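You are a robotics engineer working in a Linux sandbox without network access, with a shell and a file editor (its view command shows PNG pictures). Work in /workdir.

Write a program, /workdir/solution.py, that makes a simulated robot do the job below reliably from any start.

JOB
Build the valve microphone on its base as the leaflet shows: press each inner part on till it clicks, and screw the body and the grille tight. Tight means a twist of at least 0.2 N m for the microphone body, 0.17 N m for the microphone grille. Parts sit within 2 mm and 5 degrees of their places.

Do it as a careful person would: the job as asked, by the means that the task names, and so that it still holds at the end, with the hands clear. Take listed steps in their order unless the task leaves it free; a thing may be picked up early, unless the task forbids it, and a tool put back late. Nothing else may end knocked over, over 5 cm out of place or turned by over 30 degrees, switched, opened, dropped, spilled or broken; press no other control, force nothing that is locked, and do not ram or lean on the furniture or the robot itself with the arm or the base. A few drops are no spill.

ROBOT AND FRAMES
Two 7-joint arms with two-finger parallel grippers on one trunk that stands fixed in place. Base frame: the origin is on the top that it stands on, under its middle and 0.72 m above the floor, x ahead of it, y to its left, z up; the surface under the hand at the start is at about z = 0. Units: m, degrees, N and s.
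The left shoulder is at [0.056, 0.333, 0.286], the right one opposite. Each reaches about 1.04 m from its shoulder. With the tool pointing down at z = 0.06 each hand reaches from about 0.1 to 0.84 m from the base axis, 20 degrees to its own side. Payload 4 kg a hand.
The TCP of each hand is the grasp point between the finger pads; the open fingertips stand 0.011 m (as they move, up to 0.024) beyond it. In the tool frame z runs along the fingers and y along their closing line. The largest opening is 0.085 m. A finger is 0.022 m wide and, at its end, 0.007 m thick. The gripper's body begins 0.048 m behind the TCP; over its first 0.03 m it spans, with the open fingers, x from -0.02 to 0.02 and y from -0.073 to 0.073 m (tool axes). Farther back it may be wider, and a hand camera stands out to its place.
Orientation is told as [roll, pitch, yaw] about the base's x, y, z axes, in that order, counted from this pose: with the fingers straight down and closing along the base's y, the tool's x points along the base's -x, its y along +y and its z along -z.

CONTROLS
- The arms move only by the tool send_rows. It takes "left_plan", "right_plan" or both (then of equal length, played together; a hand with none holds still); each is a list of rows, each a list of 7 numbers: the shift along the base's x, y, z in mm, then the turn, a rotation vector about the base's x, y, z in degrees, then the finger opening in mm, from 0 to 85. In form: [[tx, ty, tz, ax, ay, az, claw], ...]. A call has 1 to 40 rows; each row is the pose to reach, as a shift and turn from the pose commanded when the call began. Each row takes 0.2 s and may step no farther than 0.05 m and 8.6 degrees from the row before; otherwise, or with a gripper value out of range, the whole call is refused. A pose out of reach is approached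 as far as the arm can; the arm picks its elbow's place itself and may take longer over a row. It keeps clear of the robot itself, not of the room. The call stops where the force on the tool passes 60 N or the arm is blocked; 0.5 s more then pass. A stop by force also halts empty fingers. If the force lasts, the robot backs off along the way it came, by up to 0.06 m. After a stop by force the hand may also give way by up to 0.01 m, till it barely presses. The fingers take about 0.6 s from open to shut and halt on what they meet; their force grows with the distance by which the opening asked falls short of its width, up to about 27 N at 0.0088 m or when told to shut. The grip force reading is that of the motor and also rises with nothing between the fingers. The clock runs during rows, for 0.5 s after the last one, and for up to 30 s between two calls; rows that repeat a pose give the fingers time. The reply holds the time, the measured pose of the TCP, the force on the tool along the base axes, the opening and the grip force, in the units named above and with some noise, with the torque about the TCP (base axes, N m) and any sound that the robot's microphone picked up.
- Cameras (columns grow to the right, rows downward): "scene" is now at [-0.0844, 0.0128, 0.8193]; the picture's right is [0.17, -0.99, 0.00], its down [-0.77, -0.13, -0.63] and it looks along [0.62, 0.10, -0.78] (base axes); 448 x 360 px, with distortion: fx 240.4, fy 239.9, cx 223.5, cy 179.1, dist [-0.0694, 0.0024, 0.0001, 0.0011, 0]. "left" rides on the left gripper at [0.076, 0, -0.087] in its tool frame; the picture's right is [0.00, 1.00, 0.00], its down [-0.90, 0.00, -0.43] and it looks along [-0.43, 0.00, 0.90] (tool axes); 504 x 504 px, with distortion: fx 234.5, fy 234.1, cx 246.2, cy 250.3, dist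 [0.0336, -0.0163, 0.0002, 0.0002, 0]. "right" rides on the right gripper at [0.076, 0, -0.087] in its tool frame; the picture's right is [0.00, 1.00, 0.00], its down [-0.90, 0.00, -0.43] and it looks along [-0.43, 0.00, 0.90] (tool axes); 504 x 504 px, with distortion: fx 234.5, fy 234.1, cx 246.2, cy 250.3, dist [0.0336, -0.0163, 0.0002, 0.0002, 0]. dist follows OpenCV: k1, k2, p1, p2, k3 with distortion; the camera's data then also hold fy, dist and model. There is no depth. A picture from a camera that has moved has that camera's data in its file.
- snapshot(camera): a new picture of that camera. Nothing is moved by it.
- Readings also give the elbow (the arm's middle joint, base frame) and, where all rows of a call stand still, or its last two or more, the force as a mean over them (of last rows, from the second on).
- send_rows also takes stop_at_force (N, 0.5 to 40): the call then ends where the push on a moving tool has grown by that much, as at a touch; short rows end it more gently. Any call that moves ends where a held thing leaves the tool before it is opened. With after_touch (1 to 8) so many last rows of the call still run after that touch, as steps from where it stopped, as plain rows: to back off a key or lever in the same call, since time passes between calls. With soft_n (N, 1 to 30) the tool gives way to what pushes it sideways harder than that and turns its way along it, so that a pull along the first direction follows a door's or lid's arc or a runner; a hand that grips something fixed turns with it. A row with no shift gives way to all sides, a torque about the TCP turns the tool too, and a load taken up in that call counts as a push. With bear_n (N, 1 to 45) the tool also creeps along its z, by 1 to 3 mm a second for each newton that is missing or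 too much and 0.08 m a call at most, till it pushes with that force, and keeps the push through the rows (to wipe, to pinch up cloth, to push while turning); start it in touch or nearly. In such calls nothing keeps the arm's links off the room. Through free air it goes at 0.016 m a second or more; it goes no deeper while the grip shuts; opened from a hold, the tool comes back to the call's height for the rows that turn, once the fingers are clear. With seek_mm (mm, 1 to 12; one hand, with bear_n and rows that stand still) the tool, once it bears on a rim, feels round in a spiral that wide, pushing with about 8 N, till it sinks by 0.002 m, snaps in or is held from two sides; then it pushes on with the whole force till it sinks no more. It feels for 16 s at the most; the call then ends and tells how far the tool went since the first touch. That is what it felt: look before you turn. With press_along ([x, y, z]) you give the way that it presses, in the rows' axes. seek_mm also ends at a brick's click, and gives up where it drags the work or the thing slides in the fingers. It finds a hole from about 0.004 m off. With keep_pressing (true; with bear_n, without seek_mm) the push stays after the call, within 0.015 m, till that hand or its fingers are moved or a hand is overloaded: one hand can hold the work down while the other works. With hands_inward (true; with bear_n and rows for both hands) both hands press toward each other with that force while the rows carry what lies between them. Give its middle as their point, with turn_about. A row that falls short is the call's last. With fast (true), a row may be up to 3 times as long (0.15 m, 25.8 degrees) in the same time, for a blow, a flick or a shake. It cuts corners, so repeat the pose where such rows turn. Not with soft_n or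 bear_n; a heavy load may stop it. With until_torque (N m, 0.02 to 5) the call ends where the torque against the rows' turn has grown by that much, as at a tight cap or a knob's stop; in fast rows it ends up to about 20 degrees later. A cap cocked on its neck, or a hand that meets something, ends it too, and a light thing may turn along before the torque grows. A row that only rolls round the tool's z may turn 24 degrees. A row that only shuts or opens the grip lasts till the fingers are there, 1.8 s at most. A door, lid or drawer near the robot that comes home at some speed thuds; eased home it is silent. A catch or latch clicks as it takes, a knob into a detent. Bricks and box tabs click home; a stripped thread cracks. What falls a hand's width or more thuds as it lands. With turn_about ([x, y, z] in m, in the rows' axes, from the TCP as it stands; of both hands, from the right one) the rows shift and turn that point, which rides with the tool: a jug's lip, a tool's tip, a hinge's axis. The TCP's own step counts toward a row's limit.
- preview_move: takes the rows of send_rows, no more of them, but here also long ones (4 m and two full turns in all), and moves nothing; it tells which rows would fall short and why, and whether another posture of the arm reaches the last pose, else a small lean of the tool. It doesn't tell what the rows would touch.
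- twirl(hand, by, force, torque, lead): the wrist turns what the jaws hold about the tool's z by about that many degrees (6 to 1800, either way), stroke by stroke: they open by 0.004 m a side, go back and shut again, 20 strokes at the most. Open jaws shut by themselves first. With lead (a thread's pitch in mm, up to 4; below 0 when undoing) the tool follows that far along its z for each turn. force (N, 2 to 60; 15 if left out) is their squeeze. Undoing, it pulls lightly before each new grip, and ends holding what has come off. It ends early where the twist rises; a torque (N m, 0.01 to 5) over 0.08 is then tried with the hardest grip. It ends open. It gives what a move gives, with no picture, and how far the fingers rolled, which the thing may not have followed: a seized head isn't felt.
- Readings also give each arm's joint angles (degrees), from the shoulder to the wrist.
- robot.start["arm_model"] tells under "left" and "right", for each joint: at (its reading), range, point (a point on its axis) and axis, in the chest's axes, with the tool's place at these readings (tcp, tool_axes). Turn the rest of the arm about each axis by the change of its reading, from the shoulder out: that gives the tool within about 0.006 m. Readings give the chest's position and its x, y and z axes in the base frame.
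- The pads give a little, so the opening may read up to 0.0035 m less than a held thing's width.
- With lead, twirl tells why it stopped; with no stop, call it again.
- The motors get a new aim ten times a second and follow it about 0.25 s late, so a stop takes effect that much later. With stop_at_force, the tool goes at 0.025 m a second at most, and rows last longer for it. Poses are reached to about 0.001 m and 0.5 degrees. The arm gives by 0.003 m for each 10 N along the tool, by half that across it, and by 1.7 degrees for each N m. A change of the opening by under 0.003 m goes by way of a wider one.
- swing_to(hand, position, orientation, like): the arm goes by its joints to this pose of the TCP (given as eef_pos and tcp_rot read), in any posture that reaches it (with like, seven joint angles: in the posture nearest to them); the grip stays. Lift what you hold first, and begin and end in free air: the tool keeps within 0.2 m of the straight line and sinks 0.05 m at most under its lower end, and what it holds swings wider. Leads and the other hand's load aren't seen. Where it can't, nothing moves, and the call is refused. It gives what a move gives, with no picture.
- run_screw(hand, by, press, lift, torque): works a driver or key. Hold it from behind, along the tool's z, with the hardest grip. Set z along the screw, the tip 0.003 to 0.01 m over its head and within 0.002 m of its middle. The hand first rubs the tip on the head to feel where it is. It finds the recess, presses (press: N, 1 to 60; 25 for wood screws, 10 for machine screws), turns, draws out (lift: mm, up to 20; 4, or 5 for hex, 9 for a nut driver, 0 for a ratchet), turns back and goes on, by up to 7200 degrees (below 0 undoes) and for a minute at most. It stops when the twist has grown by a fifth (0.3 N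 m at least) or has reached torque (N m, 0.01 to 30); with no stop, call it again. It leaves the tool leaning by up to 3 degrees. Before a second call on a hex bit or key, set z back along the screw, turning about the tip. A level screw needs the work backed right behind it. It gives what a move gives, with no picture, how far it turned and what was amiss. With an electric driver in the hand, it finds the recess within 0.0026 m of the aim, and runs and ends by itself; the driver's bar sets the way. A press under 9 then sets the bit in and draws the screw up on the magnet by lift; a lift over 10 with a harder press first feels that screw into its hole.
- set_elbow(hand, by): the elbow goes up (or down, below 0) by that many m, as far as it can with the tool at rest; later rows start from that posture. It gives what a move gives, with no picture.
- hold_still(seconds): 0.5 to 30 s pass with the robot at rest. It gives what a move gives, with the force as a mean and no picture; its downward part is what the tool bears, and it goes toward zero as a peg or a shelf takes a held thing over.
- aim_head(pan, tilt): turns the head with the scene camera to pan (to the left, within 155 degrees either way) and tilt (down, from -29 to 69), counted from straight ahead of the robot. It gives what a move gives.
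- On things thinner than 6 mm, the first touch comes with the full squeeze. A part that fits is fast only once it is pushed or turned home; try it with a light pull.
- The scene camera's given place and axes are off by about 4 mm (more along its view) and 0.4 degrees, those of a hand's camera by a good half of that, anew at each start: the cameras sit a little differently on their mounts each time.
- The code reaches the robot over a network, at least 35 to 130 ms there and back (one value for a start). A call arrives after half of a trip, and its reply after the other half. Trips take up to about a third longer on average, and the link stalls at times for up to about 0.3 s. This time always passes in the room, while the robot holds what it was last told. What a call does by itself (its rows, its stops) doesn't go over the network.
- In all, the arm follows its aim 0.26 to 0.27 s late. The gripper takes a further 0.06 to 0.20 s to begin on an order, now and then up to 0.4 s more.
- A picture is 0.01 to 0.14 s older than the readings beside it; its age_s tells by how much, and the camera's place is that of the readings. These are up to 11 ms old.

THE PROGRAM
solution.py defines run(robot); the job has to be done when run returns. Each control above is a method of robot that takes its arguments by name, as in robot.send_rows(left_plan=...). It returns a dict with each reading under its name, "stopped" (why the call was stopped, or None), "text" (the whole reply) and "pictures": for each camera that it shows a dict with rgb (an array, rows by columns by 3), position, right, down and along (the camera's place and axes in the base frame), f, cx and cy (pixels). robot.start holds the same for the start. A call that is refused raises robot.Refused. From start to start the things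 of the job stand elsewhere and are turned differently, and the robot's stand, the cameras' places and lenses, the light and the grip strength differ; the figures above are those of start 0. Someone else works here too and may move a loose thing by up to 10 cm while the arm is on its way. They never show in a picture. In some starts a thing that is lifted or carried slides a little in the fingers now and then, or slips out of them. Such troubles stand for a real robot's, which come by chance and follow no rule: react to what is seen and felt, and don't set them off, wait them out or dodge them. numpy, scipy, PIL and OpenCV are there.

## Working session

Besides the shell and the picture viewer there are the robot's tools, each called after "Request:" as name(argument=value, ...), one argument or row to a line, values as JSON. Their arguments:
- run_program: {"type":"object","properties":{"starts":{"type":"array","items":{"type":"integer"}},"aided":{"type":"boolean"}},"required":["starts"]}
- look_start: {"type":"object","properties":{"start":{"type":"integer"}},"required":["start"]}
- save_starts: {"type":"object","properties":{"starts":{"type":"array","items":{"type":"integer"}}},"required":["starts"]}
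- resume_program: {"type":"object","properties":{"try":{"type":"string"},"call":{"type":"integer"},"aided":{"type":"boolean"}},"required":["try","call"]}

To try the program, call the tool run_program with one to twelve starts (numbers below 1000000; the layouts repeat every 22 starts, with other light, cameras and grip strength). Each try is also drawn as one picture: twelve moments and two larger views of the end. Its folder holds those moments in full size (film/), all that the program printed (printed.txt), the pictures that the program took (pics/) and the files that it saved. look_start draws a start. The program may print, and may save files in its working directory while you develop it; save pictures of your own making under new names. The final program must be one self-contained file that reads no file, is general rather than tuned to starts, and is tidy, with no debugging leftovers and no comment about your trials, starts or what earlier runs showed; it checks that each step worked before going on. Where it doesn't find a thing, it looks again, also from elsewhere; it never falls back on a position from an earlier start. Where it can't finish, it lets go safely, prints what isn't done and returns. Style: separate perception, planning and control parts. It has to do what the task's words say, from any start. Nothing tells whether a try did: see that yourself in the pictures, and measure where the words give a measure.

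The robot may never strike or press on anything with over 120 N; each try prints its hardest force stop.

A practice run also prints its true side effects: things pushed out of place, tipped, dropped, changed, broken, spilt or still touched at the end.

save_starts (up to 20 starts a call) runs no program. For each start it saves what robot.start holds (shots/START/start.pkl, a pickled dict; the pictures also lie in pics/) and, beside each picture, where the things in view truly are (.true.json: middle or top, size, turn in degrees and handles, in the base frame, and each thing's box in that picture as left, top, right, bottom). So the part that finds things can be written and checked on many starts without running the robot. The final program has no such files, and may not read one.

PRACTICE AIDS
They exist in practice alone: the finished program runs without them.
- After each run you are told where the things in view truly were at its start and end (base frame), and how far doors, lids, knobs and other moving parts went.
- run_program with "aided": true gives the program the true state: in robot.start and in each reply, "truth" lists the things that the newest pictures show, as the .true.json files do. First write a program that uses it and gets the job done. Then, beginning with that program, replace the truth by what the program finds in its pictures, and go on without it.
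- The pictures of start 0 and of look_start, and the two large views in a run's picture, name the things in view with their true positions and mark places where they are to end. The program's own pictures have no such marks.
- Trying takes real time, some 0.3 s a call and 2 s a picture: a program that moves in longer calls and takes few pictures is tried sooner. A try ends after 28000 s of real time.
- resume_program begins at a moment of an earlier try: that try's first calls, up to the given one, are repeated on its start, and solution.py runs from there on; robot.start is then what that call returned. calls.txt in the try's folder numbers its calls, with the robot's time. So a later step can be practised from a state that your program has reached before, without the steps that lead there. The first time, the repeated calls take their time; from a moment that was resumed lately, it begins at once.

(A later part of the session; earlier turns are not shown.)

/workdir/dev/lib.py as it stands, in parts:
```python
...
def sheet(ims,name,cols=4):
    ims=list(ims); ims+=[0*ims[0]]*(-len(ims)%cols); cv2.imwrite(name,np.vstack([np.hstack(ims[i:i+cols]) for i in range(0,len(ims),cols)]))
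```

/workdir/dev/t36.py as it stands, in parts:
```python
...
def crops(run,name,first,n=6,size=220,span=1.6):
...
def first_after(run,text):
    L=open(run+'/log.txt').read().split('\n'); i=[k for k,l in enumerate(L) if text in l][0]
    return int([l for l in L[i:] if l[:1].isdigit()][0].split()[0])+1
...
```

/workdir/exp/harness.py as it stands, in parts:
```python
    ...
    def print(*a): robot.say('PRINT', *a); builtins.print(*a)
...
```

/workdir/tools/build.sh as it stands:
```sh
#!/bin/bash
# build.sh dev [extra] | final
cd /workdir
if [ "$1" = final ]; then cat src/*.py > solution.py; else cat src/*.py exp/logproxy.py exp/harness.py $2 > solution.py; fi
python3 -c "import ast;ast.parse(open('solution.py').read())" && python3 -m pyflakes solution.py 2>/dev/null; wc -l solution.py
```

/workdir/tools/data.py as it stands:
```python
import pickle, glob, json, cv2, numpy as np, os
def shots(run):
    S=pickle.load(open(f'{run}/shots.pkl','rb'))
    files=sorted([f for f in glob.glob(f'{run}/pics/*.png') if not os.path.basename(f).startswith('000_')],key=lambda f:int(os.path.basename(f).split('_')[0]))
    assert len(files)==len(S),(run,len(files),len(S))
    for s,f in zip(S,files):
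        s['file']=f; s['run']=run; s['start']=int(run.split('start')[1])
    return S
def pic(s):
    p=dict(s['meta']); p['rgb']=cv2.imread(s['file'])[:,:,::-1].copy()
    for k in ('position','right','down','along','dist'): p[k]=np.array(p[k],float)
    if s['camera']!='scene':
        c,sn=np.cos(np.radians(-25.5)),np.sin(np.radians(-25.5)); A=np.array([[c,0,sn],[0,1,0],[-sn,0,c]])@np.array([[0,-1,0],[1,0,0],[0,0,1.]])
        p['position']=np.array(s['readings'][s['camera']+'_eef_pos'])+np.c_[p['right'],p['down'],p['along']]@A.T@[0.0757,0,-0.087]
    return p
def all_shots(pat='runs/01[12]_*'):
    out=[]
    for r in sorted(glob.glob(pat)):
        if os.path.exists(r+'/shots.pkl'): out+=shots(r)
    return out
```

```bash
cd /workdir && cat exp/x_drop.py && cat exp/harness.py && cat exp/logproxy.py && sed -n 95,120p src/22_views.py && ls runs | tail -20
```

```text
CAP = 3000
def _tweak(job):
    """Practice only: lets go of some parts in mid-carry, to exercise the recovery."""
    rng = np.random.default_rng(int(job.rig.readings['pictures']['scene']['rgb'][::9, ::9].sum()))
    todo = {3, 5} | set(rng.choice([0, 1, 2, 4, 6, 7], 2, replace=False).tolist())
    for arm in job.arms.values():
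        def travel(path, arm=arm, orig=arm.travel):
            if arm.part is None or ORDER.index(arm.part) not in todo: return orig(path)
            todo.remove(ORDER.index(arm.part))
            k = int(rng.integers(0, min(2, len(path) - 1))); d = path[k + 1] - path[k]; f = rng.uniform(0.25, 0.8)
            orig(list(path[:k + 1]) + [path[k] + f * d])
            part, claw = arm.part, arm.claw; arm.part = None; arm.claw = min(claw + 0.02, 0.085)
            job.rig.robot.say('TESTDROP', part.name, np.round(arm.pose.p, 3).tolist())
            g = min(0.2, 14 / np.abs(d).max())
            arm.follow(forward(arm.side, np.linspace(path[k] + f * d, path[k] + (f + g) * d, 6)[1:])[2])
            arm.part, arm.claw = part, claw
            arm.stay(4)
            raise Mishap('test drop failed')
        arm.travel = travel
ALL = (BASE,) + ORDER
def _short(part): return part.name.split()[-1]
def _instrument(job, robot):
    say = robot.say
    def err(part, pose):
        t = robot.T.get(part.name)
        if t is None: return 'p=%s tilt %.0f' % (np.round(part.middle(pose), 4).tolist(), pose.tilt)
        return 'err=%s tilt %.0f/%d' % (np.round((part.middle(pose) - t['centre']) * 1000, 1).tolist(), pose.tilt, t['tilt'])
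    def wrap_(obj, name, before=None, after=None):
        f = getattr(obj, name)
        def g(*a, **k):
            if before: before(*a, **k)
            t0 = _time.process_time(); r = f(*a, **k)
            if after: after(r, _time.process_time() - t0, *a, **k)
            return r
        setattr(obj, name, g)
    s, w = job.sight, job.world
    def tag(t): robot.tag = t
    wrap_(job, 'install', lambda part: say('======', part.name, robot.T.get(part.name)))
    wrap_(job, 'calibrate', lambda side, slant: tag('look microphone base'), lambda r, t, side, slant: say('calibrated', side, r, np.round(s.mounts[side].p * 1000, 1).tolist(), np.round(rotation_vector(s.mounts[side].R), 2).tolist(), err(BASE, w.places[BASE])))
    wrap_(job, 'find', lambda *a, **k: tag('search'))
    wrap_(job, 'examine', lambda part: tag('look ' + part.name))
    wrap_(job, 'measure', lambda part, arm: tag('pre ' + part.name))
    wrap_(job, 'hover', lambda arm: tag('base'))
    wrap_(job, 'badge_seen_from', lambda o: tag('badge'), lambda r, t, o: say('badge from', round(o), r, 'true', robot.T.get(BASE.name) and wrap(robot.T[BASE.name]['yaw'] - 90)))
    wrap_(job, 'survey', lambda: tag('scene'))
    wrap_(job, 'feel_top', None, lambda r, t, arm, part: say('TOP', _short(part), round((r - part.top) * 1000, 1)))
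    wrap_(job, 'view', None, lambda r, t, arm: arm.part and say('held', _short(arm.part), err(arm.part, arm.load_pose)))
    wrap_(job.planner, 'grasp', None, lambda g, t, part, *a: say('grasp', g and (g.side, round(float(g.cost), 1), float(g.width), round(float(g.opening), 3), 'slant %.0f' % angle_between(g.hold.axis, -UP), g.spot and np.round(g.spot.p, 2).tolist(), g.tilt), '%.1fs' % t))
    wrap_(s, '_settle', lambda part, m, v, good: say('settle', _short(part), good, np.round(m.scores, 2).tolist(), err(part, m.pose)))
    wrap_(s, 'lose', lambda part, p: say('LOSE', _short(part), robot.T.get(part.name)))
    wrap_(s, '_try_hint', None, lambda r, t, h, v: say('  hint', _short(h.match.part), round(h.match.score, 2), 'FOUND ' + err(h.match.part, w.places[h.match.part]) + ('?' if h.match.part in s.doubtful else '') if h.match.part in w.places else 'refuted ' + err(h.match.part, h.match.pose)))
    wrap_(s, 'search', None, lambda r, t, v, *a: say('searched %.1fs' % t, 'missing', [_short(p) for p in w.missing], 'hints', [(_short(h.match.part), round(h.match.score, 2)) for h in s.hints], 'unsearched', int(s.unsearched.sum())))
_Job, _run = Job, run
def run(robot):
    global Job, print
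    robot = Proxy(robot); import builtins
    def print(*a): robot.say('PRINT', *a); builtins.print(*a)
    def Job(r):
        job = _Job(r); _instrument(job, robot); _tweak(job); return job
    try: _run(robot)
    except BaseException as e:
        robot.say(_tb.format_exc()); builtins.print('CRASH', repr(e))
    robot.close()
def _tweak(job): pass


# ---------------------------------------------------------------- development logging
import pickle as _pickle, time as _time, traceback as _tb
CAP = 2100
class Proxy:
    tag = ''
    def __init__(s, robot):
        s._r = robot; s.start = robot.start; s.Refused = robot.Refused; s.f = open('log.txt', 'w'); s.n = 0
        s.last = robot.start; s.shots = []; s.T = {}; s.note_truth(robot.start)
    def note_truth(s, r):
        for t in r.get('truth', []) or []: s.T[t['name']] = t
    def say(s, *a):
        s.f.write('# ' + ' '.join(str(x) for x in a) + '\n'); s.f.flush()
    def __getattr__(s, name):
        def call(**kw):
            if s.last['time_s'] > CAP: raise SystemExit('dev time cap')
            try: r = getattr(s._r, name)(**kw); s.n += 1
            except s.Refused as e: s.say('REFUSED', name, str(e)[:200]); raise
            if name == 'snapshot':
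                s.note_truth(r); cam = kw['camera']
                s.shots.append(dict(call=s.n, camera=cam, meta={k: v for k, v in r['pictures'][cam].items() if k != 'rgb'}, truth=r.get('truth'), all_truth=dict(s.T), tag=getattr(s, 'tag', None),
                                    readings={k: v for k, v in s.last.items() if k.startswith(('left_', 'right_', 'time'))}))
                s.f.write(f'{s.n} snapshot {cam} {getattr(s, "tag", "")}\n'); s.f.flush(); return r
            if name == 'preview_move': return r
            s.last = r
            side = kw.get('hand') or ('left' if 'left_plan' in kw else 'right'); plan = kw.get(side + '_plan')
            opt = {k: v for k, v in kw.items() if not k.endswith('_plan') and k not in ('hand', 'like', 'orientation', 'position')}
            extra = [l.split('; the commanded')[0][:200] for l in r['text'].split('\n') if not l.startswith(('time_s', 'left_', 'right_', 'chest', 'head pan', 'left joints', 'right joints'))]
            s.f.write(f"{s.n} t={r['time_s']} {name if name != 'send_rows' else ''} {side[0]} {'' if plan is None else str(len(plan)) + 'x' + str([round(v, 1) for v in plan[-1]]).replace(' ', '')} {opt or ''} p={r[side + '_eef_pos']} r={r[side + '_tcp_rot']} F={r[side + '_wrist_force']} M={r[side + '_moment']} o={r[side + '_opening']} q={[round(v) for v in r[side + '_joint angles']]} {extra or ''}\n".replace(', ', ','))
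            s.f.flush(); return r
        return call
    def close(s):
        _pickle.dump(s.shots, open('shots.pkl', 'wb')); s.say('cpu', round(_time.process_time(), 1))
        self.edges = edge_field(rgb) * self.open[..., None]

    def evidence_at(self, materials, pixels):
        """The evidence for one material at each pixel."""
        width, height = self.camera.size
        inside = np.clip(pixels, 0, (width - 1, height - 1))
        inside[..., 1] += materials * height
        return (sample(self.evidence.reshape(-1, width), inside) - np.float32(128)) / 127

    def where(self, *materials):
        return np.isin(self.labels, [MATERIALS.index(name) for name in materials])

    def sight(self, point):
        """From a point to the camera."""
        return self.camera.pose.p - point

    def at(self, image, points):
        """An image of this view at the pixels that show these points, or else at its border."""
        pixels = np.clip(self.camera.project(points) + 0.5, 0, np.array(self.camera.size) - 1).astype(int)
        return image[pixels[..., 1], pixels[..., 0]]


# =====================================================================================
# Perception: matching shapes to pictures
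# =====================================================================================

020_start144
020_start147
020_start150
020_start157
021_start154
021_start155
021_start156
021_start158
021_start159
021_start162
021_start163
021_start165
022_start166
022_start167
022_start168
022_start169
022_start170
022_start171
022_start172
022_start173
```

```bash
cd /workdir && tools/build.sh dev exp/x_drop.py && python3 dev/smoke.py | tail -3
```

```text
2312 solution.py
# PRINT Not mounted: output transformer, round circuit board, microphone valve, valve damper, microphone body, capsule mount, microphone capsule, micr
# cpu 8.0
```

Request:
run_program(
  starts=[174,175,176,177,178,180],
  aided=true,
)

```text
start 174: the program ran to its end; ended at 1084 s after 446 calls; force stops 0; side effects: vmic tube on the floor; picture: runs/023_start174/film.png
truly, at the start (base frame, m): microphone base middle [0.468, 0.063, 0.018], turned 25.0 degrees; output transformer middle [0.642, 0.124, 0.02], turned -13.0 degrees; round circuit board middle [0.891, 0.027, 0.01], turned 51.0 degrees; microphone valve middle [0.57, 0.257, 0.027], turned 21.0 degrees; valve damper middle [0.731, 0.06, 0.017], turned 146.0 degrees; microphone body middle [0.239, 0.305, 0.026], turned 159.0 degrees; capsule mount middle [0.238, 0.089, 0.011], turned -139.0 degrees; microphone capsule middle [0.312, 0.067, 0.024], turned 20.0 degrees; microphone grille middle [0.172, 0.011, 0.037], turned -72.0 degrees; microphone leaflet middle [0.495, -0.173, 0.133], turned 177.0 degrees; microphone insides board middle [0.74, 0.13, 0.009], turned 180.0 degrees
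truly, at the end (base frame, m): microphone base middle [0.468, 0.063, 0.018], turned 25.0 degrees; output transformer middle [0.468, 0.063, 0.042], turned -22.0 degrees; round circuit board middle [0.468, 0.063, 0.062], turned -42.0 degrees; valve damper middle [0.468, 0.063, 0.114], turned 134.0 degrees; capsule mount middle [0.238, 0.089, 0.011], turned -139.0 degrees; microphone capsule middle [0.312, 0.067, 0.024], turned 20.0 degrees; microphone grille middle [0.172, 0.011, 0.037], turned -72.0 degrees
Trying again: the output transformer slipped out of the fingers.
Trying again: the valve damper slipped out of the fingers.
Trying again: the microphone body slipped out of the fingers.
Trying again: the microphone body slipped out of the fingers.
Giving up: the microphone body is not to be found.
Not mounted: microphone body, capsule mount, microphone capsule, microphone grille.

start 175: the program ran to its end; ended at 265 s after 88 calls; force stops 0; side effects: none; picture: runs/023_start175/film.png
truly, at the start (base frame, m): microphone base middle [0.491, -0.086, 0.018], turned -93.0 degrees; output transformer middle [0.323, -0.328, 0.017], turned -101.0 degrees; round circuit board middle [0.559, -0.306, 0.01], turned 141.0 degrees; microphone valve middle [0.529, -0.449, 0.027], turned -30.0 degrees; valve damper middle [0.351, -0.234, 0.008], turned 77.0 degrees; microphone body middle [0.402, 0.042, 0.057], turned 168.0 degrees; capsule mount middle [0.496, 0.116, 0.016], turned 60.0 degrees; microphone capsule middle [0.543, 0.051, 0.024], turned -133.0 degrees; microphone grille middle [0.375, 0.266, 0.046], turned 58.0 degrees; microphone shell board middle [0.423, 0.203, 0.01], turned 74.0 degrees; microphone leaflet middle [0.184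, -0.047, 0.133], turned 87.0 degrees; microphone insides board middle [0.432, -0.444, 0.009], turned 91.0 degrees
truly, at the end (base frame, m): microphone base middle [0.491, -0.086, 0.018], turned -93.0 degrees; output transformer middle [0.57, 0.298, 0.017], turned -85.0 degrees; round circuit board middle [0.559, -0.306, 0.01], turned 141.0 degrees; microphone valve middle [0.529, -0.449, 0.027], turned -30.0 degrees; valve damper middle [0.351, -0.234, 0.008], turned 77.0 degrees; microphone body middle [0.402, 0.042, 0.057], turned 168.0 degrees; capsule mount middle [0.496, 0.116, 0.016], turned 60.0 degrees; microphone capsule middle [0.543, 0.051, 0.024], turned -133.0 degrees; microphone grille middle [0.375, 0.266, 0.046], turned 58.0 degrees; microphone shell board middle [0.423, 0.203, 0.01], turned 74.0 degrees
Trying again: the output transformer slipped out of the fingers.
Trying again: no hand can look at the output transformer.
Trying again: no hand can look at the output transformer.
Trying again: no hand can look at the output transformer.
Trying again: no hand can look at the output transformer.
Trying again: no hand can look at the output transformer.
Giving up: the output transformer could not be mounted.
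While clearing up: the left arm has no free way.
Not mounted: output transformer, round circuit board, microphone valve, valve damper, microphone body, capsule mount, microphone capsule, microphone grille.

start 176: the program ran to its end; ended at 1375 s after 591 calls; force stops 0; side effects: none; picture: runs/023_start176/film.png
truly, at the start (base frame, m): microphone base middle [0.583, 0.27, 0.018], turned -2.0 degrees; output transformer middle [0.829, 0.319, 0.017], turned -167.0 degrees; round circuit board middle [0.77, 0.173, 0.01], turned 152.0 degrees; microphone valve middle [1.013, 0.03, 0.027], turned -152.0 degrees; valve damper middle [0.595, 0.018, 0.008], turned 131.0 degrees; microphone body middle [0.399, 0.328, 0.057], turned -36.0 degrees; capsule mount middle [0.338, 0.236, 0.011], turned 136.0 degrees; microphone capsule middle [0.341, 0.127, 0.033], turned 45.0 degrees; microphone grille middle [0.367, 0.054, 0.046], turned -142.0 degrees; microphone shell board middle [0.342, 0.122, 0.01], turned -176.0 degrees
truly, at the end (base frame, m): microphone base middle [0.583, 0.27, 0.018], turned -2.0 degrees; microphone body middle [0.583, 0.27, 0.082], turned -34.0 degrees; microphone grille middle [0.583, 0.27, 0.166], turned -94.0 degrees
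Trying again: the output transformer slipped out of the fingers.
Trying again: the round circuit board slipped out of the fingers.
Trying again: the valve damper slipped out of the fingers.
Trying again: the capsule mount slipped out of the fingers.
The microphone is built.

start 177: the program ran to its end; ended at 3000 s after 767 calls; force stops 0; side effects: none; picture: runs/023_start177/film.png
truly, at the start (base frame, m): microphone base middle [0.489, 0.2, 0.018], turned 112.0 degrees; output transformer middle [0.667, 0.132, 0.017], turned -173.0 degrees; round circuit board middle [0.748, 0.176, 0.019], turned -156.0 degrees; microphone valve middle [0.799, 0.278, 0.027], turned 128.0 degrees; valve damper middle [0.944, 0.135, 0.008], turned -37.0 degrees; microphone body middle [0.394, 0.049, 0.057], turned -35.0 degrees; capsule mount middle [0.264, 0.019, 0.011], turned -77.0 degrees; microphone capsule middle [0.31, 0.19, 0.024], turned -113.0 degrees; microphone grille middle [0.201, 0.281, 0.037], turned 111.0 degrees; microphone shell board middle [0.219, 0.126, 0.01], turned 180.0 degrees; microphone leaflet middle [0.609, -0.194, 0.133], turned 179.0 degrees
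truly, at the end (base frame, m): microphone base middle [0.489, 0.2, 0.018], turned 112.0 degrees; output transformer middle [0.489, 0.2, 0.042], turned -173.0 degrees; round circuit board middle [0.489, 0.2, 0.062], turned -171.0 degrees; microphone valve middle [0.706, 0.271, 0.011], turned 91.0 degrees; valve damper middle [0.944, 0.135, 0.008], turned -37.0 degrees; microphone body middle [0.394, 0.049, 0.057], turned -35.0 degrees; capsule mount middle [0.264, 0.019, 0.011], turned -77.0 degrees; microphone capsule middle [0.31, 0.19, 0.024], turned -113.0 degrees; microphone grille middle [0.201, 0.281, 0.037], turned 111.0 degrees; microphone shell board middle [0.219, 0.126, 0.01], turned 180.0 degrees
Trying again: the microphone valve slipped out of the fingers.
Trying again: the microphone valve could not be taken ready for mounting.
Trying again: the microphone valve could not be taken ready for mounting.
CRASH SystemExit('dev time cap')

start 178: the program ran to its end; ended at 1145 s after 457 calls; force stops 0; side effects: none; picture: runs/023_start178/film.png
truly, at the start (base frame, m): microphone base middle [0.575, -0.097, 0.018], turned -174.0 degrees; output transformer middle [0.457, -0.514, 0.017], turned 119.0 degrees; round circuit board middle [0.453, -0.415, 0.019], turned -72.0 degrees; microphone valve middle [0.456, -0.25, 0.027], turned -173.0 degrees; valve damper middle [0.386, -0.416, 0.012], turned -110.0 degrees; microphone body middle [0.349, 0.029, 0.057], turned 134.0 degrees; capsule mount middle [0.46, 0.152, 0.02], turned -11.0 degrees; microphone capsule middle [0.341, 0.255, 0.024], turned 56.0 degrees; microphone grille middle [0.595, 0.158, 0.037], turned -87.0 degrees; microphone leaflet middle [0.178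, -0.045, 0.133], turned 86.0 degrees; microphone insides board middle [0.48, -0.39, 0.009], turned 90.0 degrees; microphone shell board middle [0.48, 0.23, 0.01], turned 90.0 degrees
truly, at the end (base frame, m): microphone base middle [0.575, -0.097, 0.018], turned -175.0 degrees; microphone body middle [0.575, -0.097, 0.082], turned -169.0 degrees; microphone grille middle [0.575, -0.097, 0.166], turned -100.0 degrees
Trying again: the valve damper slipped out of the fingers.
Trying again: the microphone body slipped out of the fingers.
Trying again: the capsule mount slipped out of the fingers.
Trying again: the microphone capsule slipped out of the fingers.
The microphone is built.

start 180: the program ran to its end; ended at 1396 s after 542 calls; force stops 0; side effects: vmic tube on the floor; picture: runs/023_start180/film.png
truly, at the start (base frame, m): microphone base middle [0.509, -0.021, 0.018], turned 67.0 degrees; output transformer middle [0.276, -0.249, 0.02], turned -29.0 degrees; round circuit board middle [0.12, -0.141, 0.014], turned 47.0 degrees; microphone valve middle [0.331, -0.225, 0.027], turned -24.0 degrees; valve damper middle [0.402, 0.086, 0.008], turned -63.0 degrees; microphone body middle [0.684, 0.264, 0.066], turned -41.0 degrees; capsule mount middle [0.699, 0.182, 0.02], turned -58.0 degrees; microphone capsule middle [0.461, 0.201, 0.024], turned -28.0 degrees; microphone grille middle [0.538, 0.165, 0.037], turned 148.0 degrees; microphone insides board middle [0.239, -0.15, 0.009], turned 44.0 degrees; microphone leaflet middle [0.224, 0.207, 0.133], turned 44.0 degrees; microphone shell board middle [0.692, 0.263, 0.01], turned 27.0 degrees
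truly, at the end (base frame, m): microphone base middle [0.509, -0.021, 0.018], turned 67.0 degrees; round circuit board middle [0.509, -0.021, 0.062], turned -12.0 degrees; valve damper middle [0.509, -0.021, 0.114], turned 156.0 degrees; microphone body middle [0.938, -0.212, -0.694], turned -119.0 degrees; capsule mount middle [0.699, 0.182, 0.02], turned -58.0 degrees; microphone capsule middle [0.461, 0.201, 0.024], turned -28.0 degrees; microphone grille middle [0.538, 0.165, 0.037], turned 148.0 degrees
Trying again: the microphone valve slipped out of the fingers.
Trying again: the valve damper slipped out of the fingers.
Trying again: the microphone body slipped out of the fingers.
Giving up: the microphone body is not to be found.
Not mounted: microphone body, capsule mount, microphone capsule, microphone grille.
```

```bash
cd /workdir && grep -n "TESTDROP" runs/023_*/log.txt; sed -n '/TESTDROP/,$p' runs/023_start175/log.txt | cut -c1-330 | head -70
```

```text
runs/023_start174/log.txt:276:# TESTDROP valve damper [0.678, 0.18, 0.142]
runs/023_start174/log.txt:421:# TESTDROP microphone body [0.245, 0.354, 0.164]
runs/023_start175/log.txt:77:# TESTDROP output transformer [0.494, -0.089, 0.138]
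runs/023_start176/log.txt:92:# TESTDROP output transformer [0.682, 0.123, 0.086]
runs/023_start176/log.txt:285:# TESTDROP round circuit board [0.723, 0.157, 0.121]
runs/023_start176/log.txt:472:# TESTDROP valve damper [0.621, 0.128, 0.159]
runs/023_start176/log.txt:593:# TESTDROP capsule mount [0.517, 0.229, 0.265]
runs/023_start177/log.txt:154:# TESTDROP microphone valve [0.746, 0.272, 0.109]
runs/023_start178/log.txt:208:# TESTDROP valve damper [0.378, -0.416, 0.09]
runs/023_start178/log.txt:281:# TESTDROP microphone body [0.414, 0.065, 0.196]
runs/023_start178/log.txt:394:# TESTDROP capsule mount [0.626, 0.086, 0.222]
runs/023_start178/log.txt:489:# TESTDROP microphone capsule [0.422, 0.175, 0.172]
runs/023_start180/log.txt:220:# TESTDROP microphone valve [0.486, -0.065, 0.244]
runs/023_start180/log.txt:453:# TESTDROP valve damper [0.497, 0.021, 0.182]
runs/023_start180/log.txt:557:# TESTDROP microphone body [0.625, -0.036, 0.319]
# TESTDROP output transformer [0.494, -0.089, 0.138]
51 t=160.4  l 6x[-2.4,2.3,-30.9,-0.1,0.1,0.2,40.0]  p=[0.4916,-0.0871,0.1082] r=[0.2,0.2,135.3] F=[-0.2,-0.3,0.6] M=[0.02,0.02,0.05] o=0.0396 q=[44,49,0,68,0,63,1] 
52 t=162.2  l 4x[0.0,0.0,0.0,0.0,0.0,0.0,20.0]  p=[0.4916,-0.0872,0.1082] r=[0.2,0.2,135.3] F=[-0.7,-0.1,0.9] M=[0.03,-0.02,0.02] o=0.0197 q=[44,49,0,68,0,63,1] 
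53 t=163.8  l 3x[0.0,0.0,0.0,0.0,0.0,0.0,54.0]  p=[0.4916,-0.0871,0.1081] r=[0.2,0.2,135.3] F=[0.2,0.7,0.3] M=[0.0,-0.01,-0.01] o=0.0537 q=[44,49,0,68,0,63,1] 
# PRINT Trying again: the output transformer slipped out of the fingers.
# LOSE transformer {'name': 'output transformer', 'centre': [0.323, -0.328, 0.017], 'size': [0.03, 0.03, 0.033], 'yaw': -101.0, 'tilt': 0, 'foot_top_z': [0.0, 0.033]}
54 t=164.9 swing_to l   p=[0.491,-0.0869,0.148] r=[0.2,0.3,135.3] F=[-0.5,0.3,-0.9] M=[-0.03,-0.03,0.02] o=0.0537 q=[44,47,0,65,0,68,1] 
55 t=166.2 swing_to l   p=[0.5726,0.0014,0.1606] r=[0.3,0.2,135.7] F=[-0.1,0.5,0.2] M=[0.0,-0.04,0.0] o=0.0537 q=[32,48,-1,61,0,71,12] 
56 t=167.8  l 3x[0.0,0.0,0.0,0.0,0.0,0.0,85.0]  p=[0.5729,0.0013,0.1607] r=[-0.1,-0.1,135.7] F=[-0.6,0.1,-0.8] M=[0.01,0.0,-0.03] o=0.0849 q=[32,48,0,61,0,72,12] 
57 snapshot left base
58 t=170.4 swing_to l   p=[0.5329,0.137,0.2754] r=[0.3,0.3,139.0] F=[0.4,-0.1,0.1] M=[0.01,0.0,-0.02] o=0.0849 q=[22,29,0,74,0,77,19] 
59 snapshot left search
# searched 1.2s missing ['transformer'] hints [('transformer', 0.76)] unsearched 388
60 t=174.5 swing_to l   p=[0.3306,-0.1262,0.1744] r=[-0.2,-0.1,136.6] F=[-0.8,-1.2,-0.3] M=[0.01,0.01,0.02] o=0.0849 q=[58,36,-2,80,2,64,-17] 
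61 snapshot left search
#   hint transformer 0.76 FOUND err=[0.4, 0.0, 0.1] tilt 90/90?
# searched 2.1s missing [] hints [] unsearched 374
62 t=179.7 swing_to l   p=[0.3543,-0.1086,0.1523] r=[-0.1,-25.1,136.6] F=[-0.9,-0.3,0.1] M=[0.01,0.01,0.0] o=0.0849 q=[53,57,-2,48,-3,100,-10] 
63 snapshot left look output transformer
64 t=182.0 swing_to l   p=[0.5146,0.061,0.1525] r=[0.1,-25.0,136.5] F=[0.6,-0.1,-0.9] M=[0.0,-0.01,0.03] o=0.0849 q=[33,57,1,48,4,99,11] 
65 snapshot left look output transformer
# settle transformer True [0.82, 0.98] err=[0.5, -0.0, -0.1] tilt 90/90
66 t=189.3 swing_to l   p=[0.4049,0.0551,0.204] r=[-20.0,1.5,51.4] F=[-0.3,-0.3,0.5] M=[0.0,-0.01,-0.01] o=0.0849 q=[34,13,-3,117,-2,30,93] 
67 t=190.5 swing_to l   p=[0.4048,0.0548,0.1638] r=[-19.9,1.5,51.4] F=[0.0,-0.5,0.5] M=[0.0,-0.01,-0.02] o=0.0849 q=[34,17,-4,120,-2,22,92] 
68 snapshot left look output transformer
# settle transformer True [0.81, 0.97, 0.97] err=[0.7, -0.2, 0.3] tilt 90/90
# grasp ('left', 8.0, 0.03, 0.042, 'slant 70', [0.57, 0.3, 0.0], 0.0) 0.6s
69 t=201.1 swing_to l   p=[0.4544,-0.0233,0.1886] r=[-0.1,-20.1,160.7] F=[0.7,0.3,0.2] M=[-0.02,0.01,-0.03] o=0.0849 q=[38,50,1,54,-7,95,-18] 
70 t=202.3 swing_to l   p=[0.4539,-0.0233,0.1078] r=[-0.1,-20.1,160.7] F=[0.1,0.3,-0.1] M=[0.0,0.0,0.0] o=0.0849 q=[38,55,1,60,-7,85,-17] 
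71 t=203.9  l 3x[0.0,0.0,0.0,0.0,0.0,0.0,42.0]  p=[0.4539,-0.0236,0.1082] r=[-0.1,-20.0,160.6] F=[0.3,0.3,0.5] M=[0.0,-0.01,0.01] o=0.0415 q=[38,55,1,60,-7,85,-17] 
72 snapshot left pre output transformer
# settle transformer True [1.06] err=[0.7, -0.2, 0.3] tilt 90/90
73 t=205.6  l 3x[-13.9,5.0,-40.9,-0.1,0.1,0.2,42.0]  p=[0.439,-0.0187,0.0679] r=[0.2,-20.1,160.8] F=[1.0,-0.2,-0.4] M=[-0.02,0.01,0.01] o=0.0415 q=[38,56,0,66,-7,77,-17] 
74 snapshot left pre output transformer
# settle transformer True [1.09] err=[1.1, -0.1, 0.3] tilt 90/90
75 t=208.1  l 7x[-6.2,2.6,-21.3,0.0,0.0,0.0,42.0] {'stop_at_force': 3.0} p=[0.4331,-0.015,0.0458] r=[0.2,-20.2,160.8] F=[1.0,0.0,0.1] M=[0.02,-0.02,0.01] o=0.0415 q=[39,56,0,69,-7,74,-16] 
76 t=209.6  l 5x[-4.8,0.5,-12.4,0.0,0.0,0.0,42.0] {'stop_at_force': 3.0} p=[0.4284,-0.016,0.034] r=[0.2,-20.2,160.8] F=[0.9,0.5,1.1] M=[0.0,0.0,0.01] o=0.0415 q=[39,57,0,70,-7,72,-16] 
77 t=211.2  l 3x[0.0,0.0,0.0,0.0,0.0,0.0,20.0]  p=[0.4285,-0.0161,0.0341] r=[0.2,-20.2,160.8] F=[-0.1,-0.9,-0.1] M=[-0.03,-0.01,0.0] o=0.0298 q=[39,57,0,70,-7,72,-16] 
78 t=212.6  l 4x[0.0,0.0,30.0,0.0,0.0,0.0,20.0]  p=[0.4283,-0.0148,0.0646] r=[0.2,-20.1,160.8] F=[0.0,0.7,-0.5] M=[0.01,0.0,0.04] o=0.0298 q=[39,54,0,70,-7,75,-17] 
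79 t=215.7 swing_to l   p=[0.5624,0.0406,0.2003] r=[-0.2,10.7,149.6] F=[0.4,0.4,-0.5] M=[-0.02,0.02,-0.03] o=0.0298 q=[30,34,0,80,0,55,0] 
80 t=219.4 swing_to l   p=[0.6941,0.3065,0.2092] r=[-20.2,41.4,147.1] F=[0.7,-0.6,-0.8] M=[0.0,0.01,0.02] o=0.0298 q=[0,28,-1,108,37,-2,-14] 
81 t=223.1 swing_to l   p=[0.5537,0.3093,0.2741] r=[-0.1,70.1,150.0] F=[0.3,-0.9,-0.1] M=[0.01,0.0,0.0] o=0.0298 q=[-29,23,-2,137,66,-59,-19] 
82 t=225.8 swing_to l   p=[0.5533,0.3096,0.0536] r=[0.0,70.2,150.0] F=[1.0,0.4,-1.5] M=[-0.01,0.0,-0.01] o=0.0298 q=[-28,67,0,134,53,-82,18] 
83 t=226.7  l 2x[0.4,-0.2,-15.4,0.1,0.2,0.1,20.0]  p=[0.5543,0.3102,0.0382] r=[0.7,69.8,150.7] F=[-0.5,-1.1,-0.9] M=[0.04,-0.01,0.03] o=0.0298 q=[-28,69,-1,133,53,-82,19] 
84 t=229.7  l 16x[-0.6,-0.8,-22.0,0.0,0.0,0.0,20.0] {'stop_at_force': 2.0} p=[0.5535,0.3079,0.0249] r=[0.8,69.8,150.7] F=[0.9,-0.1,0.6] M=[-0.02,-0.01,-0.02] o=0.0298 q=[-28,72,-1,132,53,-83,20] ['stopped in row 12 (left hand): the force on the tool changed by as much as was asked']
85 t=230.7  l 7x[0.2,1.5,-8.7,0.0,0.0,0.0,20.0] {'stop_at_force': 2.0} p=[0.5535,0.308,0.0249] r=[0.8,69.8,150.7] F=[-0.2,0.0,0.5] M=[-0.02,-0.01,0.03] o=0.0298 q=[-28,72,-1,132,53,-83,20] ['stopped in row 2 (left hand): the force on the tool changed by as much as was asked']
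86 t=232.3  l 3x[0.0,0.0,0.0,0.0,0.0,0.0,42.0]  p=[0.5535,0.308,0.0249] r=[0.8,69.8,150.7] F=[-0.1,0.1,0.3] M=[-0.04,0.01,-0.01] o=0.0425 q=[-28,72,-1,132,53,-83,20] 
87 t=233.8  l 5x[-64.9,37.7,27.6,0.0,0.0,0.0,42.0]  p=[0.4889,0.3458,0.0541] r=[0.5,69.7,150.6] F=[-0.9,0.1,0.6] M=[-0.03,-0.01,-0.04] o=0.0425 q=[-38,69,6,140,65,-86,26] 
# PRINT Trying again: no hand can look at the output transformer.
# PRINT Trying again: no hand can look at the output transformer.
# PRINT Trying again: no hand can look at the output transformer.
# PRINT Trying again: no hand can look at the output transformer.
# PRINT Trying again: no hand can look at the output transformer.
# PRINT Giving up: the output transformer could not be mounted.
# PRINT While clearing up: the left arm has no free way.
88 t=264.7 swing_to r   p=[0.1636,-0.7163,0.3942] r=[0.0,5.2,104.9] F=[-0.8,0.3,-0.2] M=[-0.01,0.0,-0.01] o=0.0851 q=[-76,8,0,82,0,85,0] 
# PRINT Not mounted: output transformer, round circuit board, microphone valve, valve damper, microphone body, capsule mount, microphone capsule, microphone grille.
# cpu 392.7
```

```bash
cd /workdir && sed -n '/TESTDROP/,$p' runs/023_start177/log.txt | grep '^#' | cut -c1-260 | head -90
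```

```text
# TESTDROP microphone valve [0.746, 0.272, 0.109]
# PRINT Trying again: the microphone valve slipped out of the fingers.
# LOSE valve {'name': 'microphone valve', 'centre': [0.799, 0.278, 0.027], 'size': [0.021, 0.021, 0.053], 'yaw': 128.0, 'tilt': 0, 'foot_top_z': [0.0, 0.053]}
# searched 2.6s missing ['valve'] hints [('valve', 0.52), ('valve', 0.54), ('valve', 0.59), ('valve', 0.52)] unsearched 402
#   hint valve 0.59 refuted err=[-439.7, -102.8, 2.7] tilt 90/90
# searched 2.7s missing ['valve'] hints [('valve', 0.52), ('valve', 0.54), ('valve', 0.52)] unsearched 338
#   hint valve 0.54 refuted err=[-170.7, -28.9, 11.6] tilt 90/90
# searched 2.3s missing ['valve'] hints [('valve', 0.52), ('valve', 0.52), ('valve', 0.66)] unsearched 324
#   hint valve 0.66 refuted err=[-559.4, 11.9, -2.2] tilt 90/90
# searched 1.8s missing ['valve'] hints [('valve', 0.52), ('valve', 0.52), ('valve', 0.52)] unsearched 323
#   hint valve 0.52 refuted err=[-253.4, -85.8, 14.4] tilt 90/90
# searched 1.9s missing ['valve'] hints [('valve', 0.52), ('valve', 0.52), ('valve', 1.04)] unsearched 322
#   hint valve 1.04 refuted err=[-441.1, -106.4, 15.5] tilt 0/90
# searched 2.5s missing ['valve'] hints [('valve', 0.52), ('valve', 0.52)] unsearched 318
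#   hint valve 0.52 refuted err=[-1.3, -2.3, -2.3] tilt 90/90
# searched 2.2s missing ['valve'] hints [('valve', 0.52)] unsearched 282
#   hint valve 0.52 refuted err=[-515.0, 9.5, 5.9] tilt 90/90
# searched 2.6s missing ['valve'] hints [('valve', 0.55)] unsearched 282
#   hint valve 0.55 refuted err=[-537.6, 0.3, -2.1] tilt 90/90
# searched 2.2s missing ['valve'] hints [('valve', 1.07)] unsearched 273
#   hint valve 1.07 refuted err=[-442.2, -105.7, 15.5] tilt 0/90
# searched 2.7s missing ['valve'] hints [('valve', 0.64)] unsearched 268
#   hint valve 0.64 refuted err=[-500.6, -7.4, 8.5] tilt 90/90
# searched 2.1s missing ['valve'] hints [('valve', 0.53)] unsearched 266
#   hint valve 0.53 refuted err=[-280.8, -52.8, -0.4] tilt 90/90
# searched 2.9s missing ['valve'] hints [] unsearched 263
# searched 1.5s missing ['valve'] hints [('valve', 0.77)] unsearched 211
#   hint valve 0.77 refuted err=[73.0, -93.2, 15.1] tilt 6/90
# searched 2.9s missing ['valve'] hints [] unsearched 211
# searched 2.3s missing ['valve'] hints [] unsearched 173
# searched 2.2s missing ['valve'] hints [] unsearched 169
# searched 1.4s missing ['valve'] hints [] unsearched 156
# searched 1.5s missing ['valve'] hints [] unsearched 154
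# searched 3.2s missing ['valve'] hints [] unsearched 122
# searched 1.4s missing ['valve'] hints [('valve', 0.62)] unsearched 108
#   hint valve 0.62 refuted err=[178.0, -625.0, 6.9] tilt 90/90
# searched 2.0s missing ['valve'] hints [] unsearched 108
# searched 0.8s missing ['valve'] hints [] unsearched 91
# searched 0.7s missing ['valve'] hints [] unsearched 86
# searched 2.4s missing ['valve'] hints [] unsearched 84
# searched 1.8s missing ['valve'] hints [('valve', 0.6)] unsearched 75
#   hint valve 0.6 refuted err=[-266.3, -118.2, 13.6] tilt 90/90
# searched 2.3s missing ['valve'] hints [] unsearched 75
# searched 0.8s missing ['valve'] hints [] unsearched 72
# searched 1.2s missing ['valve'] hints [] unsearched 63
# searched 0.0s missing ['valve'] hints [] unsearched 55
# searched 0.8s missing ['valve'] hints [] unsearched 53
# searched 1.2s missing ['valve'] hints [('valve', 0.64)] unsearched 43
#   hint valve 0.64 refuted err=[-186.0, -124.2, 9.2] tilt 90/90
# searched 2.3s missing ['valve'] hints [] unsearched 43
# searched 0.7s missing ['valve'] hints [('valve', 0.59)] unsearched 40
#   hint valve 0.59 FOUND err=[-799.0, -259.4, -2.2] tilt 90/90?
# searched 1.2s missing [] hints [] unsearched 40
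# settle valve False [0.63, 0.6] err=[-789.3, -263.9, -2.2] tilt 90/90
# LOSE valve {'name': 'microphone valve', 'centre': [0.706, 0.271, 0.011], 'size': [0.021, 0.021, 0.053], 'yaw': 91.0, 'tilt': 90, 'foot_top_z': [-0.004, 0.025]}
# searched 1.4s missing ['valve'] hints [('valve', 0.79)] unsearched 425
#   hint valve 0.79 FOUND err=[-785.6, -263.4, -2.3] tilt 90/90?
# searched 1.0s missing [] hints [] unsearched 407
# settle valve True [0.52, 0.77] err=[-784.1, -262.7, -2.1] tilt 90/90
# settle valve False [0.43, 0.32, 0.5] err=[-788.5, -279.2, -2.3] tilt 90/90
# LOSE valve {'name': 'microphone valve', 'centre': [0.706, 0.271, 0.011], 'size': [0.021, 0.021, 0.053], 'yaw': 91.0, 'tilt': 90, 'foot_top_z': [-0.004, 0.025]}
# searched 0.6s missing ['valve'] hints [('valve', 0.66)] unsearched 475
#   hint valve 0.66 FOUND err=[-794.5, -287.3, -0.3] tilt 90/90?
# searched 0.9s missing [] hints [] unsearched 450
# settle valve False [0.67, 0.54] err=[-811.0, -284.3, -2.3] tilt 90/90
# LOSE valve {'name': 'microphone valve', 'centre': [0.706, 0.271, 0.011], 'size': [0.021, 0.021, 0.053], 'yaw': 91.0, 'tilt': 90, 'foot_top_z': [-0.004, 0.025]}
# searched 1.3s missing ['valve'] hints [('valve', 0.74), ('valve', 0.69)] unsearched 423
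#   hint valve 0.74 refuted err=[-771.8, -295.8, 8.6] tilt 90/90
# searched 1.0s missing ['valve'] hints [('valve', 0.69)] unsearched 405
#   hint valve 0.69 refuted err=[-729.1, 55.4, 3.1] tilt 90/90
# searched 2.3s missing ['valve'] hints [('valve', 0.72)] unsearched 367
#   hint valve 0.72 refuted err=[-725.0, -232.6, 1.7] tilt 90/90
# searched 1.4s missing ['valve'] hints [] unsearched 364
# searched 1.4s missing ['valve'] hints [('valve', 0.79)] unsearched 352
#   hint valve 0.79 FOUND err=[-795.5, -260.2, -2.3] tilt 90/90?
# searched 1.3s missing [] hints [] unsearched 350
# settle valve True [0.59, 0.69] err=[-792.8, -264.4, -2.2] tilt 90/90
# settle valve False [0.53, 0.34, 0.5] err=[-803.1, -277.6, -2.5] tilt 89/90
# LOSE valve {'name': 'microphone valve', 'centre': [0.706, 0.271, 0.011], 'size': [0.021, 0.021, 0.053], 'yaw': 91.0, 'tilt': 90, 'foot_top_z': [-0.004, 0.025]}
# searched 0.8s missing ['valve'] hints [('valve', 0.63)] unsearched 474
#   hint valve 0.63 refuted err=[-808.3, -300.6, 8.6] tilt 90/90
# searched 1.2s missing ['valve'] hints [] unsearched 466
# searched 0.8s missing ['valve'] hints [('valve', 0.54)] unsearched 439
#   hint valve 0.54 FOUND err=[-782.1, -262.8, -2.2] tilt 90/90?
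# searched 1.3s missing [] hints [] unsearched 392
# settle valve True [0.5, 0.75] err=[-784.0, -264.6, -2.3] tilt 90/90
# settle valve False [0.45, 0.39, 0.52] err=[-802.6, -278.6, -2.3] tilt 90/90
# LOSE valve {'name': 'microphone valve', 'centre': [0.706, 0.271, 0.011], 'size': [0.021, 0.021, 0.053], 'yaw': 91.0, 'tilt': 90, 'foot_top_z': [-0.004, 0.025]}
# searched 0.7s missing ['valve'] hints [('valve', 0.64)] unsearched 475
#   hint valve 0.64 FOUND err=[-802.6, -285.8, -1.7] tilt 90/90?
```

```bash
cd /workdir && cat dev/replay.py dev/lib.py; cat dev/t47.py; cat dev/t46.py
```

```text
exec(open('/workdir/dev/lib.py').read())
def first_after(run,text):
    L=open(run+'/log.txt').read().split('\n'); i=[k for k,l in enumerate(L) if text in l][0]
    return int([l for l in L[i:] if l[:1].isdigit()][0].split()[0])+1
def setup(run,first,missing,mounted=()):
    S=shots(run); sight=Sight(World()); w=sight.world
    views=[]
    for s in S:
        if s['camera']=='scene':
            views.append(sight.head_view(pic(s)))
            if sight.read_room(views): break
    sight.mounts=run_mounts(run); T={**LAYOUTS[int(run.split('start')[1])%22],**[s for s in S if s['call']>=first][0]['all_truth']}
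    w.mounted=list(mounted); w.places[BASE]=standing(np.array(T[BASE.name]['centre'])*[1,1,0])
    for p in w.loose:
        if p not in missing and p.name in T: w.places[p]=true_pose(p,T[p.name])
    return sight,[s for s in S if s['call']>=first and s['camera']!='scene'],S[-1]['all_truth']
def hv(sight,s): return sight.hand_view(pic(s),s['camera'],np.array(s['readings'][s['camera']+'_eef_pos']),s['readings'][s['camera']+'_opening'])
def report(part,pose,T): t=T[part.name]; return 'err %s tilt %.0f/%d'%(np.round((part.middle(pose)-t['centre'])*1000,1),pose.tilt,t['tilt'])
import os; os.environ['OPENBLAS_NUM_THREADS']='1'
import sys, os, pickle, time, glob; sys.path.insert(0,'/workdir/tools'); os.chdir('/workdir')
from data import *; from mont import mont
for _f in sorted(glob.glob('/workdir/src/*.py')): exec(compile(open(_f).read(),_f,'exec'))
cv2.setNumThreads(1)
np.set_printoptions(precision=2,suppress=True,linewidth=200)
ALL=(BASE,)+ORDER; BYNAME={p.name:p for p in ALL}; EYE=Pose(np.zeros(3),np.eye(3))
def true_pose(part, t):
    c = np.array(t['centre'], float)
    if t['tilt'] < 3:
        return Pose(np.r_[c[:2], 0.009 if t['foot_top_z'][0] > 0.005 else 0.0], turn_z(float(t['yaw'])))
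    R = turn_z(float(t['yaw'])) @ turn_y(float(t['tilt']))
    return Pose(c - R[:, 2] * part.height / 2, R)
def true_leaflet(T):
    t=T.get('microphone leaflet')
    if t is None: return None
    R = turn_z(t['yaw'] - 90.0); return Pose(np.r_[t['centre'][:2], 0] + R[:, 0] * LEAFLET_DEPTH / 2, R)
def undist(p):
    K=np.array([[p['f'],0,p['cx']],[0,p['fy'],p['cy']],[0,0,1]]); return cv2.undistort(p['rgb'],K,np.array(p['dist'],float))
def draw(view,rgb,part,pose,size=250,span=1.35,tpl=True,gamma=0.7):
    cam=view.camera; c=part.middle(pose); uv=cam.project(c); d=cam.pose.to_local(c)[2]
    r=cam.focal[0]*np.hypot(part.radius,part.height/2)*span/d*(length(c-cam.pose.p)/d)**0.7; k=size/2/r
    M=np.array([[k,0,size/2-uv[0]*k],[0,k,size/2-uv[1]*k]])
    im=cv2.warpAffine(np.ascontiguousarray(rgb[:,:,::-1]),M,(size,size),flags=cv2.INTER_CUBIC)
    im=(255*(im/255.)**gamma).astype(np.uint8)
    if tpl:
        t=Template(part,pose,view)
        for u in cam.project(pose.to_world(t.points[:t.count]))@M[:,:2].T+M[:,2]: cv2.circle(im,(int(u[0]*16),int(u[1]*16)),14,(0,255,255),-1,cv2.LINE_AA,4)
    return im
def calibrated():
    mounts,inst=pickle.load(open('dev/ba.pkl','rb'))
    def mount(s):
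        x=mounts.get((s['run'],s['camera']),np.zeros(7)); return Pose(x[:3],Rotation.from_rotvec(x[3:6]).as_matrix())
    def place(s,part):
        tp=true_pose(part,s['all_truth'][part.name]); k=(s['run'],part.name,tuple(np.round(tp.p[:2],2)))
        return Pose(*inst[k]) if k in inst and tp.tilt<3 else None
    return mount,place
def tool_of(s,side):
    r=s['readings']; return Pose(np.array(r[side+'_eef_pos'],float),Rotation.from_euler('xyz',r[side+'_tcp_rot'],degrees=True).as_matrix()@TOOL_DOWN)
def mkview(s,mount=None,mats=None):
    p=pic(s); pose=Pose(p["position"],Sight._axes(p))@(mount or EYE); return View(p,s["camera"],pose,covers_of(s),[] if mats is None else mats)
def covers_of(s):
    if s['camera']!='scene': return [tool_of(s,s['camera']).to_world(c) for c in gripper_solids(s['readings'][s['camera']+'_opening'])]
    rods=[]
    for side in SIDES:
        tool=tool_of(s,side); elbow=np.array(s['readings'][side+'_elbow']); wrist=tool.backed(WRIST_TO_TCP).p
        rods+=[(SHOULDER[side]*[1,1,0],SHOULDER[side],0.06),(SHOULDER[side],elbow,0.075),(elbow,wrist,0.075),(wrist,tool.p,0.09)]
    return [(np.linspace(a,b,6)[:,None]+r*unit(CUBE)).reshape(-1,3) for a,b,r in rods]
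LAYOUTS=pickle.load(open('exp/layouts.pkl','rb'))
def survey_shots():
    out=[]
    for run in sorted(glob.glob('runs/010_*')):
        if not os.path.exists(run+'/survey.pkl'): continue
        log,T=pickle.load(open(run+'/survey.pkl','rb')); files=sorted(f for f in glob.glob(run+'/pics/*.png') if '/000_' not in f); st=int(run.split('start')[1])
        for (cam,p,h,qs),f in zip(log,files):
            r={}
            for side in SIDES:
                e,w,t=forward(side,qs[side])
                if side==cam: t=Pose(h[0],h[1])
                r.update({side+'_eef_pos':t.p,side+'_tcp_rot':Rotation.from_matrix(t.R@TOOL_DOWN).as_euler('xyz',degrees=True),side+'_elbow':e,side+'_opening':0.085})
            out.append(dict(camera=cam,meta={k:v for k,v in p.items() if k!='rgb'},all_truth={**LAYOUTS[st%22],**T},tag='scene' if cam=='scene' else 'survey',readings=r,file=f,run=run,start=st))
    return out
import re
def run_mounts(run):
    log=open(run+'/log.txt').read(); out={}
    for side in SIDES:
        m=re.search(r'calibrated %s True (\[.*?\]) (\[.*?\])'%side,log)
        out[side]=Pose(np.array(eval(m[1]))/1000,Rotation.from_rotvec(eval(m[2]),degrees=True).as_matrix()) if m else EYE
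    return out
def by_call(run): return {s['call']:s for s in shots(run)}
def sheet(ims,name,cols=4):
    ims=list(ims); ims+=[0*ims[0]]*(-len(ims)%cols); cv2.imwrite(name,np.vstack([np.hstack(ims[i:i+cols]) for i in range(0,len(ims),cols)]))
exec(open('/workdir/dev/t36.py').read().split("if __name__")[0])
ims=[]
for r,n,t,sp in (('166','capsule mount','TESTDROP capsule mount',3),('167','damper','TESTDROP valve damper',4),('169','microphone valve','TESTDROP',3.5),('171','microphone capsule','TESTDROP microphone capsule',3),('173','microphone capsule','TESTDROP microphone capsule',3)):
    run='runs/022_start'+r
    try: ims+=crops(run,n,first_after(run,t),span=sp)
    except IndexError: print(r,'never seen')
sheet(ims,'view/drops.png',6)
exec(open('/workdir/dev/replay.py').read())
import multiprocessing as mp
def go(a):
    r,part,text,n=a; part=BYNAME[part]; run='runs/'+r; out=[]
    sight,S,T=setup(run,first_after(run,text),[part],ORDER[:n]); w=sight.world
    if '173' in r: w.places[GRILLE]=standing([0.792,0.098,0])
    for s in S[:25]:
        t0=time.time(); sight.search(hv(sight,s),sight.hints[0] if sight.hints and '173' in r else None)
        out.append(f"{r} {s['call']} {time.time()-t0:.0f}s "+str([(h.match.part.name.split()[-1],round(h.match.score,2),round(float(length(h.match.middle-T[h.match.part.name]['centre'])),3)) for h in sight.hints])+str([(p.name.split()[-1],p in sight.doubtful,report(p,w.places[p],T)) for p in w.loose if p in w.places and (p is part or p is GRILLE)]))
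        if part in w.places:
            pl=Planner(w,lambda:{s:PARK for s in SIDES},sight.seen_free); g=pl.grasp(part); out.append(str(g and (g.side,g.cost,g.tilt,g.hold.tilt,g.spot and g.spot.p))); break
    return '\n'.join(out)
with mp.Pool(2) as P:
    for x in P.imap(go,[('022_start167',DAMPER.name,'TESTDROP valve damper',3),('022_start173',CAPSULE.name,'TESTDROP microphone capsule',6)]): print(x)
```

```bash
cd /workdir && cat dev/t36.py; cat > dev/t51.py <<'E'
exec(open('/workdir/dev/t36.py').read().split("if __name__")[0])
run='runs/023_start177'
ims=crops(run,'microphone valve',first_after(run,'TESTDROP'),span=2.5)
print(len(ims))
sheet(ims,'view/drops.png',3)
E
python3 dev/t51.py
```

```text
exec(open('/workdir/dev/lib.py').read())
def crops(run,name,first,n=6,size=220,span=1.6):
    part=[p for p in ALL if name in p.name][0]; M=run_mounts(run); out=[]
    for s in shots(run):
        t=[x for x in s['truth'] or [] if x['name']==part.name]
        if s['call']<first or not t or s['camera']=='scene': continue
        c=np.array(t[0]['centre']); d=length(np.array(s['meta']['position'])-c); out.append((d,s,t[0]))
    out.sort(key=lambda x:x[0]); ims=[]
    for d,s,t in out[:n*2:2]:
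        v=mkview(s,M[s['camera']]); pose=Pose(np.array(t['centre'])-part.height/2*UP,np.eye(3))
        im=draw(v,undist(pic(s)),part,pose,size,span,tpl=False); cv2.putText(im,'%d d%.2f t%d y%d z%.3f'%(s['call'],d,t['tilt'],t['yaw'],t['centre'][2]),(2,12),0,0.4,(0,255,255)); ims.append(im)
    return ims+[0*ims[0]]*(n-len(ims))
def first_after(run,text):
    L=open(run+'/log.txt').read().split('\n'); i=[k for k,l in enumerate(L) if text in l][0]
    return int([l for l in L[i:] if l[:1].isdigit()][0].split()[0])+1
if __name__=='__main__':
    ims=[]
    for r,n,t in (('162','grille','TESTDROP microphone grille'),('159','microphone valve','TESTDROP microphone valve'),('165','board','TESTDROP round'),('163','transformer','TESTDROP')):
        run='runs/021_start'+r; ims+=crops(run,n,first_after(run,t),span=1.6 if n=='grille' else 2.2)
    sheet(ims,'view/drops.png',6)
6
```

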